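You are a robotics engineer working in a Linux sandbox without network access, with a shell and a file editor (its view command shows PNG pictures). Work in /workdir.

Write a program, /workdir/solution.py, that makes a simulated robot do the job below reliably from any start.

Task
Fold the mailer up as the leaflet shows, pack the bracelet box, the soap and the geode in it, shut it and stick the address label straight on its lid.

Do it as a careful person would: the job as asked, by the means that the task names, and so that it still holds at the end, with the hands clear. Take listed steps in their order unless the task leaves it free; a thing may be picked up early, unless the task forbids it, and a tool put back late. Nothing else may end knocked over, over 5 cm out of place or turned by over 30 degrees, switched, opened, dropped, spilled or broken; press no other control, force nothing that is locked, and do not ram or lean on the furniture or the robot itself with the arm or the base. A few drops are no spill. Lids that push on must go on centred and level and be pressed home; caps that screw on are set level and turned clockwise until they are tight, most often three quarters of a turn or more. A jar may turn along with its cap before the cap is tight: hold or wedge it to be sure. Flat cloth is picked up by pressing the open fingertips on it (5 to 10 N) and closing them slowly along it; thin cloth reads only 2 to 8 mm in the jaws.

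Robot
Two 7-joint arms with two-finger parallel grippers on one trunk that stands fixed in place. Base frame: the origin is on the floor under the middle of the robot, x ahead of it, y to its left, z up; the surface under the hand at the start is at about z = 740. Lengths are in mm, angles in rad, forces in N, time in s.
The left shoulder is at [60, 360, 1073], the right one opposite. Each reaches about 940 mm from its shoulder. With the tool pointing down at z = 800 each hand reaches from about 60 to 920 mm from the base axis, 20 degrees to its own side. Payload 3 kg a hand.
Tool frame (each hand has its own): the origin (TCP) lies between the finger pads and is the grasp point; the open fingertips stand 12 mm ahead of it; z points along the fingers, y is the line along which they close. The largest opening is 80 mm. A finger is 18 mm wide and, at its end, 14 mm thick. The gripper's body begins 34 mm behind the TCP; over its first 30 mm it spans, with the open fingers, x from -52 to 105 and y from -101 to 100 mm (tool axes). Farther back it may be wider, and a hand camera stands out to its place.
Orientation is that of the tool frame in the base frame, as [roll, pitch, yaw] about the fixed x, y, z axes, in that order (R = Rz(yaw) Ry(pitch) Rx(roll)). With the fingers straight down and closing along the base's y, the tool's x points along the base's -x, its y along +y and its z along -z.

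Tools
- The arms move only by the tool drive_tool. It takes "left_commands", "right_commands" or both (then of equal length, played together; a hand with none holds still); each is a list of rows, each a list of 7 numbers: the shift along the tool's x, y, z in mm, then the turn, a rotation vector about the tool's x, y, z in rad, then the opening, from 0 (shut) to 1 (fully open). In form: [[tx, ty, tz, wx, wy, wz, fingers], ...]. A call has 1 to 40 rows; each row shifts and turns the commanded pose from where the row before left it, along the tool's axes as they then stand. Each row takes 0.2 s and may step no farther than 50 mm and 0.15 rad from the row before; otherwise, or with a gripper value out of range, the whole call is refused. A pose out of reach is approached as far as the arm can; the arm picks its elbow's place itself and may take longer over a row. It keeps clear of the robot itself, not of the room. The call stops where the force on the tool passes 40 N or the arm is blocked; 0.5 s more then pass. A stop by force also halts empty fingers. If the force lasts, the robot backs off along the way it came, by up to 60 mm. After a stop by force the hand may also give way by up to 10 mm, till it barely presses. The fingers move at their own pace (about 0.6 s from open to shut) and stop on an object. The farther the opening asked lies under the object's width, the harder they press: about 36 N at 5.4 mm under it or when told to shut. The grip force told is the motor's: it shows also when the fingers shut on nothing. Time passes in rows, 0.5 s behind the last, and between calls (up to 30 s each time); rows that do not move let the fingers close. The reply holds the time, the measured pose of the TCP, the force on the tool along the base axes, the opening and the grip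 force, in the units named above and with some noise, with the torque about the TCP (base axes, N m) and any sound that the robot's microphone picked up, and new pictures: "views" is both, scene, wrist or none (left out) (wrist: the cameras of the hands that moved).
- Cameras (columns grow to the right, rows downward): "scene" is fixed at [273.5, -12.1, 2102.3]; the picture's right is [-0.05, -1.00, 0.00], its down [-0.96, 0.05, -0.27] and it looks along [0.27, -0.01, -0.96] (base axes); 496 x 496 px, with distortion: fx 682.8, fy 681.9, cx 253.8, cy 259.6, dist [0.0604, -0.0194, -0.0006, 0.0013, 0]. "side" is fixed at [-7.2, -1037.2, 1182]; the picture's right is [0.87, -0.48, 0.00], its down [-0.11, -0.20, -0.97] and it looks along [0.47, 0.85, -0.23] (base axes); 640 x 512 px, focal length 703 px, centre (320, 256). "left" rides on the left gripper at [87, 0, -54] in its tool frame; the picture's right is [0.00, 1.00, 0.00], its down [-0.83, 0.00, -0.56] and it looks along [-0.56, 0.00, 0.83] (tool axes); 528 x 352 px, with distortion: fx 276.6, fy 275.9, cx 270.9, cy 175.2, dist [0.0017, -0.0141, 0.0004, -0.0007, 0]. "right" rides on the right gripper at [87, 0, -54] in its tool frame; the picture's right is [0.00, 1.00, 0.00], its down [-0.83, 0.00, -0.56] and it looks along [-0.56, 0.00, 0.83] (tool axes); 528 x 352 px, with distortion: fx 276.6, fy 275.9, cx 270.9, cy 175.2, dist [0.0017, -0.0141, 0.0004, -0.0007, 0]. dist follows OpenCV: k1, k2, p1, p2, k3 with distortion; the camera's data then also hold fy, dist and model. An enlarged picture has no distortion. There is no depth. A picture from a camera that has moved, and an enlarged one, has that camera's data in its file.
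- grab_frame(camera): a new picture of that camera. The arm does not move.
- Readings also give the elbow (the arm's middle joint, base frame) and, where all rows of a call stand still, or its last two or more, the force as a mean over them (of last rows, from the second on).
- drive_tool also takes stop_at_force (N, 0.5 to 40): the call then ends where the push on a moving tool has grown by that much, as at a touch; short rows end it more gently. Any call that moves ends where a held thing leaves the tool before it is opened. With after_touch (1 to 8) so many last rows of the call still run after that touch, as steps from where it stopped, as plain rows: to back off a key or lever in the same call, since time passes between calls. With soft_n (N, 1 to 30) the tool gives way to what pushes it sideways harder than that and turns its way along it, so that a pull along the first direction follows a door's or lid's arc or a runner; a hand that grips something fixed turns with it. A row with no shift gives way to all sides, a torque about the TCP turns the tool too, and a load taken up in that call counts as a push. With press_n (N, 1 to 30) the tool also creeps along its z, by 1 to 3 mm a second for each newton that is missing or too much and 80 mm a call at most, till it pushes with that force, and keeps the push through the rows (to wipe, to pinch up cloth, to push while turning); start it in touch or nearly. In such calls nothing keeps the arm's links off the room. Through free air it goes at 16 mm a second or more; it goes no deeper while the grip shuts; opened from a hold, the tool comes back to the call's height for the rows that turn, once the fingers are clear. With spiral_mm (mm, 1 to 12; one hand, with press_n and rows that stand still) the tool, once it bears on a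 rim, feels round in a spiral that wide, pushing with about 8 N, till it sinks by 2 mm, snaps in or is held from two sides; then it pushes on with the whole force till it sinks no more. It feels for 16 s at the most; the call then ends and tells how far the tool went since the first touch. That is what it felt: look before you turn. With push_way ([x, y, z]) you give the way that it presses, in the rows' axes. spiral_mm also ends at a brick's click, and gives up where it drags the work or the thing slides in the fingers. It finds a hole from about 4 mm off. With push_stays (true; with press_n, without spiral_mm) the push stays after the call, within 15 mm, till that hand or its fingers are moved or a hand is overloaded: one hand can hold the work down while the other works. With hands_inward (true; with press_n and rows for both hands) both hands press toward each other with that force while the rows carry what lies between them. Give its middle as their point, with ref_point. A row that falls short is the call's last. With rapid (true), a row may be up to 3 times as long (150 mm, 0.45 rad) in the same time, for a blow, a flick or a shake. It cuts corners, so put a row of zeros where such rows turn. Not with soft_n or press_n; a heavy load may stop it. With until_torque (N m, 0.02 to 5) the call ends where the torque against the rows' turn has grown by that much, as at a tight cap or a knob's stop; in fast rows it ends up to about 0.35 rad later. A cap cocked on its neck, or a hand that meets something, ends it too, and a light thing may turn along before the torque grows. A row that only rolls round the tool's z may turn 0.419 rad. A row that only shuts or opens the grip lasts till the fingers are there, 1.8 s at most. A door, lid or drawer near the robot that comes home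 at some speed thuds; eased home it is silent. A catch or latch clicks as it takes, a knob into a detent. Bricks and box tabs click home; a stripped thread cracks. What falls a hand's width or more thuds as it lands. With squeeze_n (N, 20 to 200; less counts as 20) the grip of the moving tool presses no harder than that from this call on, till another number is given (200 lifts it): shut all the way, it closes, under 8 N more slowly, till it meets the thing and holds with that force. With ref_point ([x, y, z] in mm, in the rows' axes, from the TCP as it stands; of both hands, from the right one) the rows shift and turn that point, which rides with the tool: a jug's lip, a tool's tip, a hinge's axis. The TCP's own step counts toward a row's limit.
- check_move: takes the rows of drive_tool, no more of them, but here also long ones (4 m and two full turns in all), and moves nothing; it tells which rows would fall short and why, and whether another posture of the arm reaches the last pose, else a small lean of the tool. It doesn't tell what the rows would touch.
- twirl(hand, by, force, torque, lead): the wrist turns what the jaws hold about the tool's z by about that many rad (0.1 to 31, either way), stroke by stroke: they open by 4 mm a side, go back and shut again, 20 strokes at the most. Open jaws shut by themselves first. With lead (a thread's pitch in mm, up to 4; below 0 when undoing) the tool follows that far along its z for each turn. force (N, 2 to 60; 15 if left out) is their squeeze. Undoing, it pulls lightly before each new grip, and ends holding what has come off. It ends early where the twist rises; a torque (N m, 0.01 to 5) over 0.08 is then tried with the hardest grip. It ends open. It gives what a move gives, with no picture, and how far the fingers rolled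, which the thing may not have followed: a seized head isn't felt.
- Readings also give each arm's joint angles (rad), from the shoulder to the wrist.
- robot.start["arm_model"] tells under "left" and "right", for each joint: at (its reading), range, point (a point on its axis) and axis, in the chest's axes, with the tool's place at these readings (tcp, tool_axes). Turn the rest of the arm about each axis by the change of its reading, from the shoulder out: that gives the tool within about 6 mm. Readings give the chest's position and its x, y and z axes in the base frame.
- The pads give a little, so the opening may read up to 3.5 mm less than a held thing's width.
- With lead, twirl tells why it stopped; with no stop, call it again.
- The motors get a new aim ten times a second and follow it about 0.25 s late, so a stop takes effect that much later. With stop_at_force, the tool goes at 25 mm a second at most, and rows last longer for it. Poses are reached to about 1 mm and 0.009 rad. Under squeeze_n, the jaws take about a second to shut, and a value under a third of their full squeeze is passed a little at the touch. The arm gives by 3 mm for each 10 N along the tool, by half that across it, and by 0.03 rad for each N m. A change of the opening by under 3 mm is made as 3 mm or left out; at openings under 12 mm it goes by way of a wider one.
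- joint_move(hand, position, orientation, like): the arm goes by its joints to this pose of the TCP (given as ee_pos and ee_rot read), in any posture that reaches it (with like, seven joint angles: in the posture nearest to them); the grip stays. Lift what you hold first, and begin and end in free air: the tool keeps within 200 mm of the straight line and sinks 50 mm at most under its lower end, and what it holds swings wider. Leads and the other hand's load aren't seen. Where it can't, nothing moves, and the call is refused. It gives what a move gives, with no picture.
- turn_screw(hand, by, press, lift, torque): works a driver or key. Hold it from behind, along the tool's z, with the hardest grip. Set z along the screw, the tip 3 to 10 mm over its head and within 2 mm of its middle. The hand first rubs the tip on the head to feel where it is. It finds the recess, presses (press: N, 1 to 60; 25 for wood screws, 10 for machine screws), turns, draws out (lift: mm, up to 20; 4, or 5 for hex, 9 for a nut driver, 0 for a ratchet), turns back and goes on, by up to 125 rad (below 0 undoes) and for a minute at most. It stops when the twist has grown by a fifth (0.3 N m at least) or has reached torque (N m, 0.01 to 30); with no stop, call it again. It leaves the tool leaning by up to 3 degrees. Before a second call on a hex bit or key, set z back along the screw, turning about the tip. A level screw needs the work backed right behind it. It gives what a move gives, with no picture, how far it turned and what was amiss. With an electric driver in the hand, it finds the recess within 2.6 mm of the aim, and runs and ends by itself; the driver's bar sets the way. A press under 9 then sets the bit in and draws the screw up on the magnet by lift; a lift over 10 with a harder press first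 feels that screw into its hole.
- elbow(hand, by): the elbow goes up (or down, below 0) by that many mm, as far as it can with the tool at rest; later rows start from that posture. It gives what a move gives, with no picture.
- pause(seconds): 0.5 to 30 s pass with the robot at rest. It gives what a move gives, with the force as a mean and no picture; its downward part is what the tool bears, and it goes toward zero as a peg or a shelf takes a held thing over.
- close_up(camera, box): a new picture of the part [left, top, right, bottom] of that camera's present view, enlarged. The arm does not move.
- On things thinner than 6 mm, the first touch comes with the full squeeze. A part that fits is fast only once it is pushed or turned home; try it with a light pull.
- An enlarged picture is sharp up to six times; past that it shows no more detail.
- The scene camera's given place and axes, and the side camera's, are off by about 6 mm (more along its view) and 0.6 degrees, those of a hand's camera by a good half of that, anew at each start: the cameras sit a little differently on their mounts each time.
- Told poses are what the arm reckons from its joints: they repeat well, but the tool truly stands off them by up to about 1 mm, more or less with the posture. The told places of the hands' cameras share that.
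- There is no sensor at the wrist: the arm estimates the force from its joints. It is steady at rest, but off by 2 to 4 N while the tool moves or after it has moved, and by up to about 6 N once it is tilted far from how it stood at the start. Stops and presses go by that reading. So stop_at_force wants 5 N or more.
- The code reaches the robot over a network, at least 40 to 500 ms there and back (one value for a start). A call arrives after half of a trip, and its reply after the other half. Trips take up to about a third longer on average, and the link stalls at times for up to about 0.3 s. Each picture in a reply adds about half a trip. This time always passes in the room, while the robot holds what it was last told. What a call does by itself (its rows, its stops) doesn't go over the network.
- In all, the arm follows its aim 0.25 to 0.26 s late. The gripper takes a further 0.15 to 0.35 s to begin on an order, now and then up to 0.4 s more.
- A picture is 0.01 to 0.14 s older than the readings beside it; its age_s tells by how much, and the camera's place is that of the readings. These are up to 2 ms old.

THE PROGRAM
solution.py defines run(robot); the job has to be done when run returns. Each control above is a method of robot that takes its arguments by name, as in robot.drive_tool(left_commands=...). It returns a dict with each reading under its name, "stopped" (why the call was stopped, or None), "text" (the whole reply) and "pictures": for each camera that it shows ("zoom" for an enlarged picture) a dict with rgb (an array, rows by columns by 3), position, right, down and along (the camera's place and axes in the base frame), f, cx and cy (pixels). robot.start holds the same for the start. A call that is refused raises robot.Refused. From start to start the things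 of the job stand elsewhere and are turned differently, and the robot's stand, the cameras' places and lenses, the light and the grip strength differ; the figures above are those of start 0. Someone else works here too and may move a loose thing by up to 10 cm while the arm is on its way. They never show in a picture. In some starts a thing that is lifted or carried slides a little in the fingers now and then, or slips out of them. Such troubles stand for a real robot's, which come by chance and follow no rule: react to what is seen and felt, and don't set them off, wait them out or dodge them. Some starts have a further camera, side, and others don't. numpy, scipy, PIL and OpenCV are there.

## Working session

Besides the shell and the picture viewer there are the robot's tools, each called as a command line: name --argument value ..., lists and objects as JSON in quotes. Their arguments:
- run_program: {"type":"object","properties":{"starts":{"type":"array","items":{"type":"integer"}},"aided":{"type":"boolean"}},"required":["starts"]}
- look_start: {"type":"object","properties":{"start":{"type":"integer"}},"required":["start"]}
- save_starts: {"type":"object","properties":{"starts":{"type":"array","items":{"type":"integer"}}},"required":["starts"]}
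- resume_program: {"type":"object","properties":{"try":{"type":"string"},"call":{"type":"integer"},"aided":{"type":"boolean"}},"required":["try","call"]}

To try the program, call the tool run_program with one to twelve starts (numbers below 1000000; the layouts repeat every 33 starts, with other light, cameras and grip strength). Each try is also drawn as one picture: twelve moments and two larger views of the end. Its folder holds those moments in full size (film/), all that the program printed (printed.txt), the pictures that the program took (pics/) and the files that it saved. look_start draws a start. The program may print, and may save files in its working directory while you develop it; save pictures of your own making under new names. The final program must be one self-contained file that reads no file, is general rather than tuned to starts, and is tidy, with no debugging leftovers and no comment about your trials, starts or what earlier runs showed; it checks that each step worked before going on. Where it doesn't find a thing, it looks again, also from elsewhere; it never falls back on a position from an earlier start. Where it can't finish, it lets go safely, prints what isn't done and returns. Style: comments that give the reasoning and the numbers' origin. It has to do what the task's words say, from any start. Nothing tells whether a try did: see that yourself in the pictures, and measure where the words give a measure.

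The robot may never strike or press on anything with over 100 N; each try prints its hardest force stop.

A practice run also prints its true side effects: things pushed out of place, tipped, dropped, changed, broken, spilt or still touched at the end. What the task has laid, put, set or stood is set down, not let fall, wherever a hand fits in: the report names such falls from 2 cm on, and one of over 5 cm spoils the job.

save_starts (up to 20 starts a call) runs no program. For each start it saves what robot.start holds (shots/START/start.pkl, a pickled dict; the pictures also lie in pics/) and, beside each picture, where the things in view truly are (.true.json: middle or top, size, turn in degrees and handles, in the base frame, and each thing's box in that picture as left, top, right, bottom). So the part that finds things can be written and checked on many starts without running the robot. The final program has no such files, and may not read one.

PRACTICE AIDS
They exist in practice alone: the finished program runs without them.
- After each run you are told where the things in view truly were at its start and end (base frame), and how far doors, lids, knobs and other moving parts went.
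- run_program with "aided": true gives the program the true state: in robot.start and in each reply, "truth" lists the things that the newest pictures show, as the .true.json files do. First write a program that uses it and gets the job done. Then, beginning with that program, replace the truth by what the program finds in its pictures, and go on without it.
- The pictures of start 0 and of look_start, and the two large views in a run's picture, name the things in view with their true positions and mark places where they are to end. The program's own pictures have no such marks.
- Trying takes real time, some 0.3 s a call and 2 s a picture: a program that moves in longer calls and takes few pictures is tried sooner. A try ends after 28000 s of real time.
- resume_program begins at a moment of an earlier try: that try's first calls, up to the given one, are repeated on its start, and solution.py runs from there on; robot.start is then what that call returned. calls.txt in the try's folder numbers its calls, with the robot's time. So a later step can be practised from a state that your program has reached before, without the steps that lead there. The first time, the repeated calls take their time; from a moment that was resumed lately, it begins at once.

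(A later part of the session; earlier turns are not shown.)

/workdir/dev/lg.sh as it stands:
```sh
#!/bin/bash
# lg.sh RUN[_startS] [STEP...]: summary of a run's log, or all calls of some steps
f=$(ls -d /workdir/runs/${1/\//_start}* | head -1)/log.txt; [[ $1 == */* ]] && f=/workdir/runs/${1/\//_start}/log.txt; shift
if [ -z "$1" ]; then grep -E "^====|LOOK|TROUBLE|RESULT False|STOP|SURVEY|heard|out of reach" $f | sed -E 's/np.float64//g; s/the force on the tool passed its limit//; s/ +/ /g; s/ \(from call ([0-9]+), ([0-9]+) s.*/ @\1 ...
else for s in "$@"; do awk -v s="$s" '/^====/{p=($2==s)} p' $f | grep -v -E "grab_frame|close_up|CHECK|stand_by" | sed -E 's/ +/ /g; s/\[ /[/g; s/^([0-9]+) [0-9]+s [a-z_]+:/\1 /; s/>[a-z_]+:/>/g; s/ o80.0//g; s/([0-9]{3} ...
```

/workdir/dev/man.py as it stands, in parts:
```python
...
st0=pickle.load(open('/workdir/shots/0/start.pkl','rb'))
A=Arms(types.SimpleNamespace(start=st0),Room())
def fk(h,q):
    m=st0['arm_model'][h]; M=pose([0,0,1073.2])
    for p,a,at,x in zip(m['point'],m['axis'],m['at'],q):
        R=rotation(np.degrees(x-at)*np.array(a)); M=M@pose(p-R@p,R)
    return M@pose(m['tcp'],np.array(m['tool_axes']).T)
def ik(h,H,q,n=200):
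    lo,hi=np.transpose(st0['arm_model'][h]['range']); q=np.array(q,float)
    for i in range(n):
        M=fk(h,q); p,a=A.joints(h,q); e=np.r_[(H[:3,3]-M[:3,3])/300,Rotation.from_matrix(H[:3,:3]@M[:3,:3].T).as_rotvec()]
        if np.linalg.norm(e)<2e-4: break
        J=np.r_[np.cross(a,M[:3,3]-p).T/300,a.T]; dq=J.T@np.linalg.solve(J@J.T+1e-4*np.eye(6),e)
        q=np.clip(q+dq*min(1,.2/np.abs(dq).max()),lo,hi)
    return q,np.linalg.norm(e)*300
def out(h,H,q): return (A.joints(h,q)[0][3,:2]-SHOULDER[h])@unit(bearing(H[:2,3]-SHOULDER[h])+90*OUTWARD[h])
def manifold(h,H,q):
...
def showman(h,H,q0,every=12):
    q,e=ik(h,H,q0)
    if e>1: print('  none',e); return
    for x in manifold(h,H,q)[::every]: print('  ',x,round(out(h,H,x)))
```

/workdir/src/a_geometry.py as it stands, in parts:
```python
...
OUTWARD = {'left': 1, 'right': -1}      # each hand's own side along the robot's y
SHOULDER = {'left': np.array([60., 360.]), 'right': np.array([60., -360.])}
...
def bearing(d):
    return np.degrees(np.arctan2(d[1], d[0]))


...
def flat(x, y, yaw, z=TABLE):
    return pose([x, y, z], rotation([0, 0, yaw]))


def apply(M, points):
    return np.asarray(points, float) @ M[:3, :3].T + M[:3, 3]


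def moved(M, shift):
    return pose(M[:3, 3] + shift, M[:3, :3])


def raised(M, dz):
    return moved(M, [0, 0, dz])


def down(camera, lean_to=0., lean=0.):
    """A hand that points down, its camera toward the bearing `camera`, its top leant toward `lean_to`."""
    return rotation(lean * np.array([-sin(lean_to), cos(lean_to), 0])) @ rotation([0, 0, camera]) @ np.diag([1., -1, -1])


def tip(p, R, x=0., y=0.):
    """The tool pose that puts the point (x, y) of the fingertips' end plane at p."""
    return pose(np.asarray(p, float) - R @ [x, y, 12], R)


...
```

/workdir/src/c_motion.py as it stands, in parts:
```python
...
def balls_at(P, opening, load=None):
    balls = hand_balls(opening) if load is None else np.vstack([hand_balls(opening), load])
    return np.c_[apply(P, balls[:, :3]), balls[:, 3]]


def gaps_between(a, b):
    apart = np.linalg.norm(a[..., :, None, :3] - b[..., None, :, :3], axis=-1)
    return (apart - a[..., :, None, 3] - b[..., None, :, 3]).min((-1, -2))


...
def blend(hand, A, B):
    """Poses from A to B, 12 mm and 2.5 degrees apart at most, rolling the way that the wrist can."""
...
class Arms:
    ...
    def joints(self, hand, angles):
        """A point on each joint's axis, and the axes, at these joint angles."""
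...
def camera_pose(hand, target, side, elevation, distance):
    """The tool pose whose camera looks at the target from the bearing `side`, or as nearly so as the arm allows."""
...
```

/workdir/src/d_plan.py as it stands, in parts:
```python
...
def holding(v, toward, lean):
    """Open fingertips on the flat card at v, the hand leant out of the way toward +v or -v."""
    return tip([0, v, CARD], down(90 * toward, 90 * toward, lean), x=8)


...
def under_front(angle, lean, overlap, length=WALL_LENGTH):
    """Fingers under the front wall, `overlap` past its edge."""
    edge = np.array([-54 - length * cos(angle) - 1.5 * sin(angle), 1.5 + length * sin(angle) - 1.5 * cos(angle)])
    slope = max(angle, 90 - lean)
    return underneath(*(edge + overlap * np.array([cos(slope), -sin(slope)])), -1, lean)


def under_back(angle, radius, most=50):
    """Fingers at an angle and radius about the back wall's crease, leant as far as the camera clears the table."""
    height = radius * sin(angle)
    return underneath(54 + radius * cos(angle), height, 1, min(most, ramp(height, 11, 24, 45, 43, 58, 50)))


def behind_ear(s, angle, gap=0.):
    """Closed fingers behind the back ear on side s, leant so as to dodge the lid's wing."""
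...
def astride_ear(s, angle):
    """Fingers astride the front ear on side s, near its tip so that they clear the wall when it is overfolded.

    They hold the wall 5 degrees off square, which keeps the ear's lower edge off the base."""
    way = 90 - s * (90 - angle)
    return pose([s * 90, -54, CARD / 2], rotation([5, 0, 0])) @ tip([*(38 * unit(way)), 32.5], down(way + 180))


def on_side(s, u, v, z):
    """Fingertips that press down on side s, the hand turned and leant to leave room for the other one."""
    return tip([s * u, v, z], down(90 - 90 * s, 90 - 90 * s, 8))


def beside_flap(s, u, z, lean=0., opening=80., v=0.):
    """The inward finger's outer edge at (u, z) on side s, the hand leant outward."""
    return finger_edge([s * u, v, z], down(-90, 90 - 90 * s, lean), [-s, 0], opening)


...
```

```bash
cd /workdir; W=260 dev/lg.sh 092/5 5 | cut -c1-260 | head -24; echo; W=260 dev/lg.sh 092/4 3 | sed -n '12,22p'
```

```text
==== 5 fold the back wall (from call 172, 262 s, real 268 s)
174 1607>1536 travel 14 |r [491 -95.3 784.5] F[-1 1 -4] e7
175 1607>1537 land 3 |r [490 -92.4 762.3] F[1 2 -2]
176 1607>1537 land 12 |r [489 -94. 757.4] F[-1 6 29] o79.9 e17
177 1607>1539 move 2 |r [489 -94. 757.4] F[-2 -1 30] o79.9
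179 1610 travel 11 |l [489 229 779.4] F[1 2 -1] o79.6 e-7
180 1611 move 8 |l [490 204 758.1] F[2 6 -1] o79.6 e-8
181 1616 move 27 |l [490 9.2 925.7] F[1 15 2] o79.6 e25 the right forearm leant on something, up to 12 N
182 1617 pause pause |l [490 9.1 925.7] F[1 14 2] o79.6 e25 |r [489 -93.9 757.4] F[-2 1 28] o79.9 e15 the right forearm leant on something, up to 12 N
183 1618 move 24 |l [490 214 846.7] F[2 1 -2] o79.6 e33 the right forearm leant on something, up to 11 N
 LOOK x=490 y=-70 yaw=0 F=79 B=37 L=3 T=19 [0.2s 0.99]
190 1622 travel 14 |l [490 206 852.1] F[1 2 -1] o79.6 e11
191 1624 move 38 |l [490 -22.2 787.9] F[1 10 4] o79.6 e-1 left hand out of reach, approached as far as the arm can: row 36 (row 36: the arm would meet the other arm; short by 4.0 mm and 0.035 rad)
 TROUBLE a hand did not reach its place
192 2052 withdraw pause |l [490 -22.2 787.9] F[1 10 3] o79.6 e-1 |r [489 -93.8 757.4] F[-2 0 30] o79.9 e15
193 2052 withdraw 11 |l [489 5.3 829.6] F[2 2 -2] o79.6 e-0
194 2052 withdraw 11 |r [486 -106 798.2] F[1 1 -3] e9
 LOOK x=488 y=-125 yaw=-0 F=79 B=55 L=-11 T=8 [0.5s 0.99]
202 1638 travel 15 |r [513 -179 844.3] F[-1 1 -1] o60.0 e3
203 1639 move 7 |r [512 -179 795.4] F[2 0 -2] o60.0 e5
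204 1640 grip 1 |r [512 -179 796.2] F[3 1 -3] o2.8
205 1646 move 6 |r [515 -124 795.9] F[1 2 -1] o2.8 e6
206 1647 grip 1 |r [515 -124 796 ] F[1 2 -1] o59.6
207 1648 move 5 |r [514 -123 846.4] F[2 4 -3] o59.6

155 1574>1567 pause pause |l [469 58.4 757.2] F[-2 1 26] o80.1 e34 |r [495 -100 792.3] F[0 -10 2] o78.5 e3
156 1574>1568 move 7 |r [494 -122 806.4] F[-1 -1 0] o80.1 e3
 LOOK x=470(-0.9) y=50 yaw=-0 F=22 [0.1s 1.00]
166 1579 travel 13 |r [470 -84.5 776.1] F[0 0 2] o80.1 e89
167 1580 move 7 |r [470 -70.4 757.1] F[0 1 0] o80.1 e126
168 1582 move 17 |r [471 6.6 786.7] F[-1 -3 2] o80.1 e210 STOP stopped in row 17 (left hand): the arm was blocked (hand on something outside); the comman
 TROUBLE stopped in row 17 (left hand): the arm was blocked (hand on something outside); the commanded pose is now the measured one
169 2052 withdraw pause |l [469 58.5 757.6] F[0 1 2] o80.1 e33 |r [471 6.3 785.5] F[-1 -2 2] o80.1 e209
170 2052 withdraw 11 |r [471 -21.3 830.4] F[0 1 1] o80.1 e205
171 2052 withdraw 11 |l [469 75.6 808.6] F[0 1 -2] o80.1 e20
 LOOK x=470 y=83 yaw=0 F=62 [0.3s 0.99]
```

```bash
cd /workdir && W=230 dev/lg.sh 092/3 5 | grep -v " land \| ease " | sed -n '4,40p' | cut -c1-200;  grep -A14 "^==== 8" runs/092_start8/log.txt | cut -c1-260 | sed -E 's/ +/ /g' | head -12
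```

```text
215 1610 travel 11 |l [524 232 780.4] F[-1 0 2] e16
216 1611 move 8 |l [524 206 757.8] F[-1 3 2] e24
217 1616 move 27 |l [524 7.5 923.6] F[0 1 3] o79.8 e52
218 1617 pause pause |l [524 7.6 923.5] F[0 0 3] e52 |r [524 -92.1 756.6] F[-2 0 28] e27
219 1618 move 24 |l [523 216 846.3] F[0 0 3] e60
 LOOK x=525(-1.0) y=-67 yaw=0 F=78 B=40 T=20 [0.2s 0.99]
226 1622 travel 14 |l [524 202 861.9] F[0 -2 2] e17
227 1624 move 38 |l [525 -25.7 787 ] F[-2 6 8] e10 left hand out of reach, approached as far as the arm can: row 37 (row 37: the arm would meet the other arm; short by 5.0 mm and 0.035 rad)
 TROUBLE a hand did not reach its place
228 2052 withdraw pause |l [525 -25.7 787.1] F[0 5 7] e10 |r [524 -92. 756.6] F[-1 0 28] e27
229 2052 withdraw 11 |l [524 1.3 830 ] F[-1 0 2] e8
230 2052 withdraw 11 |r [521 -105 797.4] F[0 1 0] e20
 LOOK x=524 y=-126 yaw=1 F=79 B=60 L=-15 T=11 [0.5s 0.99]
239 1638 travel 14 |r [549 -180 844.9] F[1 2 0] o60.1 e-0
240 1639 move 7 |r [549 -179 795.1] F[2 2 1] o60.1 e-1
241 1640 grip 1 |r [549 -179 795.2] F[1 2 -2] o2.9
242 1646 move 6 |r [549 -123 795.8] F[2 2 0] o2.9 e1
243 1647 grip 1 |r [549 -123 795.7] F[1 1 0] o60.5
244 1648 move 5 |r [549 -124 845.2] F[2 2 -1] o60.5
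 LOOK x=524 y=-68 yaw=-0 F=79 B=56 L=-14 T=10 [0.5s 0.99]
251 1607>1536 travel 15 |r [525 -91.8 784.4] F[3 2 1] e20
254 1607>1539 move 2 |r [522 -92.9 756.5] F[-2 -1 30]
256 1622 travel 13 |l [524 166 908 ] F[0 0 2] e13
257 1624 move 31 |l [529 -6.8 806.2] F[0 1 4] e9 STOP stopped in row 28 (right hand): the force on the tool passed its limit at 59 N (the readin
 TROUBLE stopped in row 28 (right hand): the force on the tool passed its limit at 59 N (the readings are from after the stop); the commanded pose is now the measured one
258 2052 withdraw pause |l [529 -6.1 805.8] F[-1 2 5] e9 |r [523 -94.2 757 ] F[3 1 4] e23
259 2052 withdraw 11 |r [523 -107 809.5] F[2 0 0] e15
260 2052 withdraw 11 |l [527 26.3 845.2] F[-1 0 0] e8
 LOOK x=518 y=-151(+0.9) yaw=-2 F=79 B=63 L=-40 T=3 lbe=0(+7.7) [0.6s 0.99]
267 1638 travel 15 |r [540 -206 845.2] F[0 2 -1] o60.1 e0
268 1639 move 7 |r [539 -206 794.8] F[1 2 2] o60.1 e2
269 1640 grip 1 |r [540 -206 795.1] F[1 2 1] o2.9
270 1646 move 8 |r [549 -124 794.7] F[1 2 0] o2.9 e0
271 1647 grip 1 |r [549 -124 794.4] F[0 2 0] o60.1
272 1648 move 5 |r [549 -124 844.3] F[4 1 -1] o60.1
 LOOK x=525 y=-69(+0.9) yaw=-0 F=79 B=57 L=-45 T=3 [0.5s 0.99]
279 1607>1536 travel 14 |r [525 -92.8 784.2] F[2 2 1] e22
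==== 8 fold the left ears (from call 229, 432 s, real 493 s)
231 436s fold_ears:1659>hold_flap:1655>hold:1536 travel 12 |r [571.2 24.3 782.5] F[-2 -1 0] o80.0 e-19
232 437s fold_ears:1659>hold_flap:1655>hold:1537 land 3 |r [570.9 24.9 759.8] F[-1 -1 0] o80.0
233 440s fold_ears:1659>hold_flap:1655>hold:1537 land 12 |r [570.4 24.2 754.9] F[-4 -2 23] o80.0 e-21
235 448s fold_ears:1662>push_back_ear:1672 travel 38 |l [664.7 361.2 782.2] F[1 1 0] o0.0 e92
236 450s fold_ears:1662>push_back_ear:1673 move 3 |l [664.8 336.9 783.8] F[0 1 0] o0.0
237 455s fold_ears:1662>push_back_ear:1675 move 22 |l [589.1 275.1 773.8] F[-1 2 0] o0.0 e6
238 461s fold_ears:1662>push_back_ear:1676 pause pause |l [589.2 275. 773.8] F[-1 2 0] o0.0 e6 |r [570.5 24.3 754.9] F[-4 -2 23] o80.0 e-20
239 464s fold_ears:1662>push_back_ear:1677 move 10 |l [599.4 328.6 782.8] F[0 0 1] o0.0 e223 WRIST
240 466s fold_ears:1662>push_back_ear:1678 move 8 |l [599.4 367.4 842.6] F[0 1 0] o0.0 e213 WRIST
241 fold_ears:1664>look:1285>stand_by:1271 CHECK left hand would fall short: row 3, 4, 5, 6, 7, 8, 9, 10, 11, 12 (row 3: joint 6, 7 at its end (1 is at the shoulder); short by 9.0 mm and 0.035 rad; another posture of the arm reaches the last pose)
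242 fold_ears:1664>look:1285>stand_by:1271 CHECK left hand would fall short: row 3, 4, 5, 6, 7, 8, 9, 10, 11, 12 (row 3: joint 5, 6, 7 at its end (1 is at the shoulder); short by 18.0 mm and 0.105 rad; another posture of the arm reaches the last pose)
```

```bash
cd /workdir && cat > /tmp/p.py <<'EOF'
exec(open('/workdir/dev/man.py').read())
h='left'
def track(h,q,poses,W=np.ones(7)):
    res=[]
    for H in poses:
        for i in range(30):
            M=fk(h,q); p,a=A.joints(h,q); e=np.r_[(H[:3,3]-M[:3,3])/300,Rotation.from_matrix(H[:3,:3]@M[:3,:3].T).as_rotvec()]
            if np.linalg.norm(e)<3e-4: break
            J=np.r_[np.cross(a,M[:3,3]-p).T/300,a.T]; dq=W*(J.T@np.linalg.solve((J*W)@J.T+1e-4*np.eye(6),e)); q=q+dq*min(1,.05/np.abs(dq).max())
        res.append(q)
    return res
for name,M in (('8',flat(570,200,-90)),('2',flat(565,58,-90))):
    print(name)
    S=camera_pose(h,apply(M,[0,50,45]),105,46,420); b=np.radians(bearing(S[:2,3]-SHOULDER[h]))
    q=ik(h,S,[-b,0,0,2.1,0,1,-1])[0]
    start=M@behind_ear(-1,0,16)
    q=track(h,q,blend(h,S,moved(start,-25*M[:3,0])))[-1]; print('arr',q,round(out(h,start,q)))
    angles=[*np.linspace(0,140,11),125,110,95,80,65]
    poses=[M@behind_ear(-1,a) for a in angles]
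    for a,H,x in list(zip(angles,poses,track(h,q,poses)))[::3]: print(round(a),x,round(out(h,H,x)))
    if name=='8':
      for a in (140,80):
        print('manifold',a); showman(h,M@behind_ear(-1,a),[0,.4,0,1.9,0,.6,0],14)
EOF
python3 /tmp/p.py
```

```text
8
arr [-0.22  0.64  0.13  2.01  1.21  0.63 -1.97] 56
0 [-0.2   0.61  0.16  2.07  1.27  0.58 -2.  ] 48
42 [-0.2   0.54  0.18  2.19  1.4   0.5  -1.89] 42
84 [-0.06  0.51  0.21  2.25  1.54  0.17 -1.69] 15
126 [ 0.11  0.57  0.17  2.15  2.02 -0.01 -1.84] -5
110 [-0.02  0.55  0.27  2.2   1.78  0.01 -1.75] 13
65 [-0.18  0.52  0.25  2.24  1.5   0.3  -1.83] 34
manifold 140
   [ 0.59  0.75 -0.66  2.25 -1.19 -0.55  1.43] -63
   [ 0.29  0.62 -0.32  2.34 -0.95 -0.38  1.04] -4
   [ 0.1   0.58 -0.06  2.42 -0.53 -0.32  0.59] 22
   [-0.05  0.58  0.17  2.45 -0.07 -0.3   0.15] 38
   [-0.19  0.6   0.4   2.43  0.39 -0.31 -0.3 ] 54
   [-0.32  0.67  0.61  2.36  0.84 -0.35 -0.77] 75
   [-0.53  0.83  0.87  2.26  1.17 -0.5  -1.22] 124
manifold 80
   [-1.51  1.7   1.25  2.29 -1.91  0.93  0.52] 312
   [-1.31  1.25  1.08  2.26 -1.72  0.51  0.64] 295
   [-1.03  0.9   0.8   2.25 -1.49  0.13  0.66] 227
   [-0.77  0.73  0.57  2.32 -1.07 -0.08  0.39] 169
   [-0.72  0.68  0.58  2.41 -0.55 -0.13 -0.06] 150
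   [-0.71  0.67  0.67  2.44 -0.02 -0.14 -0.51] 141
   [-0.7   0.67  0.75  2.41  0.5  -0.13 -0.96] 131
   [-0.62  0.65  0.75  2.33  1.02 -0.09 -1.41] 112
   [-0.34  0.55  0.48  2.26  1.43  0.07 -1.7 ] 58
   [ 0.11  0.5   0.02  2.25  1.59  0.28 -1.73] -8
   [ 0.57  0.55 -0.45  2.26  1.7   0.48 -1.7 ] -75
   [ 0.98  0.74 -0.88  2.28  1.83  0.75 -1.64] -158
   [ 1.27  1.11 -1.18  2.31  2.    1.11 -1.51] -247
   [ 1.43  1.57 -1.32  2.35  2.23  1.48 -1.32] -291
2
arr [-0.    0.65  0.2   2.01  1.41  0.46 -1.95] 54
0 [ 0.02  0.63  0.23  2.05  1.48  0.42 -1.98] 47
42 [ 0.02  0.57  0.27  2.14  1.65  0.33 -1.9 ] 43
84 [ 0.15  0.59  0.32  2.13  1.71 -0.02 -1.63] 22
126 [ 0.46  0.65  0.11  1.99  2.07 -0.13 -1.62] -24
110 [ 0.31  0.63  0.23  2.05  1.95 -0.11 -1.65] 0
65 [ 0.04  0.58  0.34  2.14  1.76  0.13 -1.85] 38
```

```bash
cd /workdir && cat >> dev/man.py <<'EOF'

def track(h,q,poses):
    res=[]; lo,hi=np.transpose(st0['arm_model'][h]['range'])
    for H in poses:
        for i in range(30):
            M=fk(h,q); p,a=A.joints(h,q); e=np.r_[(H[:3,3]-M[:3,3])/300,Rotation.from_matrix(H[:3,:3]@M[:3,:3].T).as_rotvec()]
            if np.linalg.norm(e)<3e-4: break
            J=np.r_[np.cross(a,M[:3,3]-p).T/300,a.T]; dq=J.T@np.linalg.solve(J@J.T+1e-4*np.eye(6),e); q=np.clip(q+dq*min(1,.05/np.abs(dq).max()),lo,hi)
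        res.append(q)
    return res
def plain(h,M):
    S=camera_pose(h,apply(M,[0,50,45]),105*OUTWARD[h],46,420); b=np.radians(bearing(S[:2,3]-SHOULDER[h]))
    q=ik(h,S,[-b*OUTWARD[h],0,0,2.1,0,1,-1])[0]
    return S,min(manifold(h,S,q),key=lambda x:abs(x[2]))
def with_e(h,H,q,e,only_out=False):
    if only_out and out(h,H,q)>e-50: return q
    lo,hi=np.transpose(st0['arm_model'][h]['range']); sg=np.sign(e-out(h,H,q))
    for k in range(60):
        if sg*(out(h,H,q)-e)>=0: break
        p,a=A.joints(h,q); d=.05*np.linalg.svd(np.c_[a,np.cross(p,a)/500].T)[2][-1]
        x=max(q+d,q-d,key=lambda x:sg*out(h,H,x))
        if sg*(out(h,H,x)-out(h,H,q))<=0 or min((x-lo).min(),(hi-x).min())<.1: break
        q=ik(h,H,x,3)[0]
    return q
def arrive_at(h,M,H,e=None,only_out=False):
    S,q=plain(h,M); q=track(h,q,blend(h,S,H))[-1]
    return q if e is None else with_e(h,H,q,e,only_out)
def arm_balls(h,q):
    p,a=A.joints(h,q); w=p[4]; f=-a[4]*np.sign(-a[4]@(w-p[3])); side=-a[5] if h=='left' else a[5]*np.sign(st0['arm_model'][h]['axis'][5][1])
    T=fk(h,q); fl=T[:3,3]-207*T[:3,2]
    b=[[*w,55],[*(w+85*side),50],[*(w+85*side-70*f),32],[*(w+80*side-130*f),30],[*(w-200*f),58],[*(w-260*f),60],[*(w-320*f),62],[*p[3],65],[*fl,50],[*(fl-50*T[:3,2]),50],[*(fl+60*T[:3,2]),46]]
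    return np.array(b)
def arm_gap(ql,qr):
    a,b=arm_balls('left',ql),arm_balls('right',qr)
    d=np.linalg.norm(a[:,None,:3]-b[None,:,:3],axis=-1)-a[:,None,3]-b[None,:,3]
    return round(d.min()),tuple(int(i) for i in np.unravel_index(d.argmin(),d.shape))
EOF
cat > /tmp/p.py <<'EOF'
exec(open('/workdir/dev/man.py').read())
def case(tag,M,Hl,el,Hr,er):
    ql,qr=arrive_at('left',M,Hl,el),arrive_at('right',M,Hr,er)
    print(tag,arm_gap(ql,qr),'hands',round(gaps_between(balls_at(Hl,80),balls_at(Hr,80))),'e',round(out('left',Hl,ql)),round(out('right',Hr,qr)),ql[4:6],qr[4:6])
M=flat(490,-70,0); case('a blocked',M,M@under_back(129,49,42),-1,M@holding(-28,-1,18),15)
M=flat(525,-67,0); case('b blocked',M,M@under_back(133,49,41),10,M@holding(-28,-1,18),27)
for el,er in ((100,100),(150,100),(230,43),(60,60)): case('  back',M,M@under_back(136,48,40),el,M@holding(-28,-1,18),er)
M=flat(526,-70,0); case('c blocked',M,M@holding(10,1,23),-120,M@under_front(133,40,12),77)
M=flat(470,50,0)
for el,er in ((33,210),(100,100),(100,210),(0,0)): case('  front 4',M,M@holding(10,1,23),el,M@under_front(140,40,12),er)
M=flat(523,-3,-88); case('d blocked',M,M@on_side(-1,90,0,55),-100,M@beside_flap(1,48,70,24,38,-8),-94)
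for e in (40,100): case('  roll',M,M@on_side(-1,90,0,55),100,M@beside_flap(1,44,18,0,38,-8),e)
M=flat(570,200,-90); case('8 blocked',M,M@tip([-178,0,3],down(180)),-135,raised(M@astride_ear(1,88),20),-70)
M=flat(525,30,-90); case('3 blocked',M,M@behind_ear(-1,130),-161,M@tip([178,0,3],down(0)),-124)
EOF
python3 /tmp/p.py
```

```text
a blocked (-20, (1, 1)) hands 25 e -2 14 [1.65 0.54] [0.98 0.23]
b blocked (-17, (1, 1)) hands 21 e 7 26 [1.51 0.52] [0.78 0.25]
  back (29, (1, 1)) hands 17 e 102 102 [1.08 0.2 ] [0.05 0.15]
  back (21, (1, 1)) hands 17 e 151 102 [0.63 0.07] [0.05 0.15]
  back (68, (10, 1)) hands 17 e 229 47 [-0.79  0.1 ] [0.62 0.21]
  back (-5, (1, 1)) hands 17 e 63 62 [1.28 0.32] [0.49 0.18]
c blocked (-3, (1, 1)) hands 16 e -125 77 [1.5  0.73] [1.32 0.47]
  front 4 (-19, (1, 1)) hands 11 e 29 211 [1.21 0.21] [ 0.49 -0.12]
  front 4 (9, (1, 0)) hands 11 e 102 101 [0.63 0.03] [1.55 0.24]
  front 4 (-9, (1, 1)) hands 11 e 102 211 [0.63 0.03] [ 0.49 -0.12]
  front 4 (-36, (1, 1)) hands 11 e -4 -2 [1.34 0.31] [1.74 0.56]
d blocked (-4, (1, 1)) hands 56 e -105 -94 [0.94 0.55] [1.36 0.7 ]
  roll (95, (10, 8)) hands 24 e 104 42 [-0.46  0.38] [-0.3   0.39]
  roll (95, (10, 8)) hands 24 e 104 100 [-0.46  0.38] [-0.68  0.48]
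8 blocked (36, (3, 9)) hands 115 e -136 -72 [0.93 0.5 ] [0.36 0.65]
3 blocked (90, (8, 1)) hands 109 e -95 -128 [-1.15 -0.47] [0.89 0.48]
```

```bash
cd /workdir; ls; wc -l src/*.py
```

```text
dev
pics
runs
shots
solution.py
src
start0
   191 src/a_geometry.py
   353 src/b_vision.py
   400 src/c_motion.py
   262 src/d_plan.py
   867 src/e_steps.py
     9 src/f_run.py
  2082 total
```

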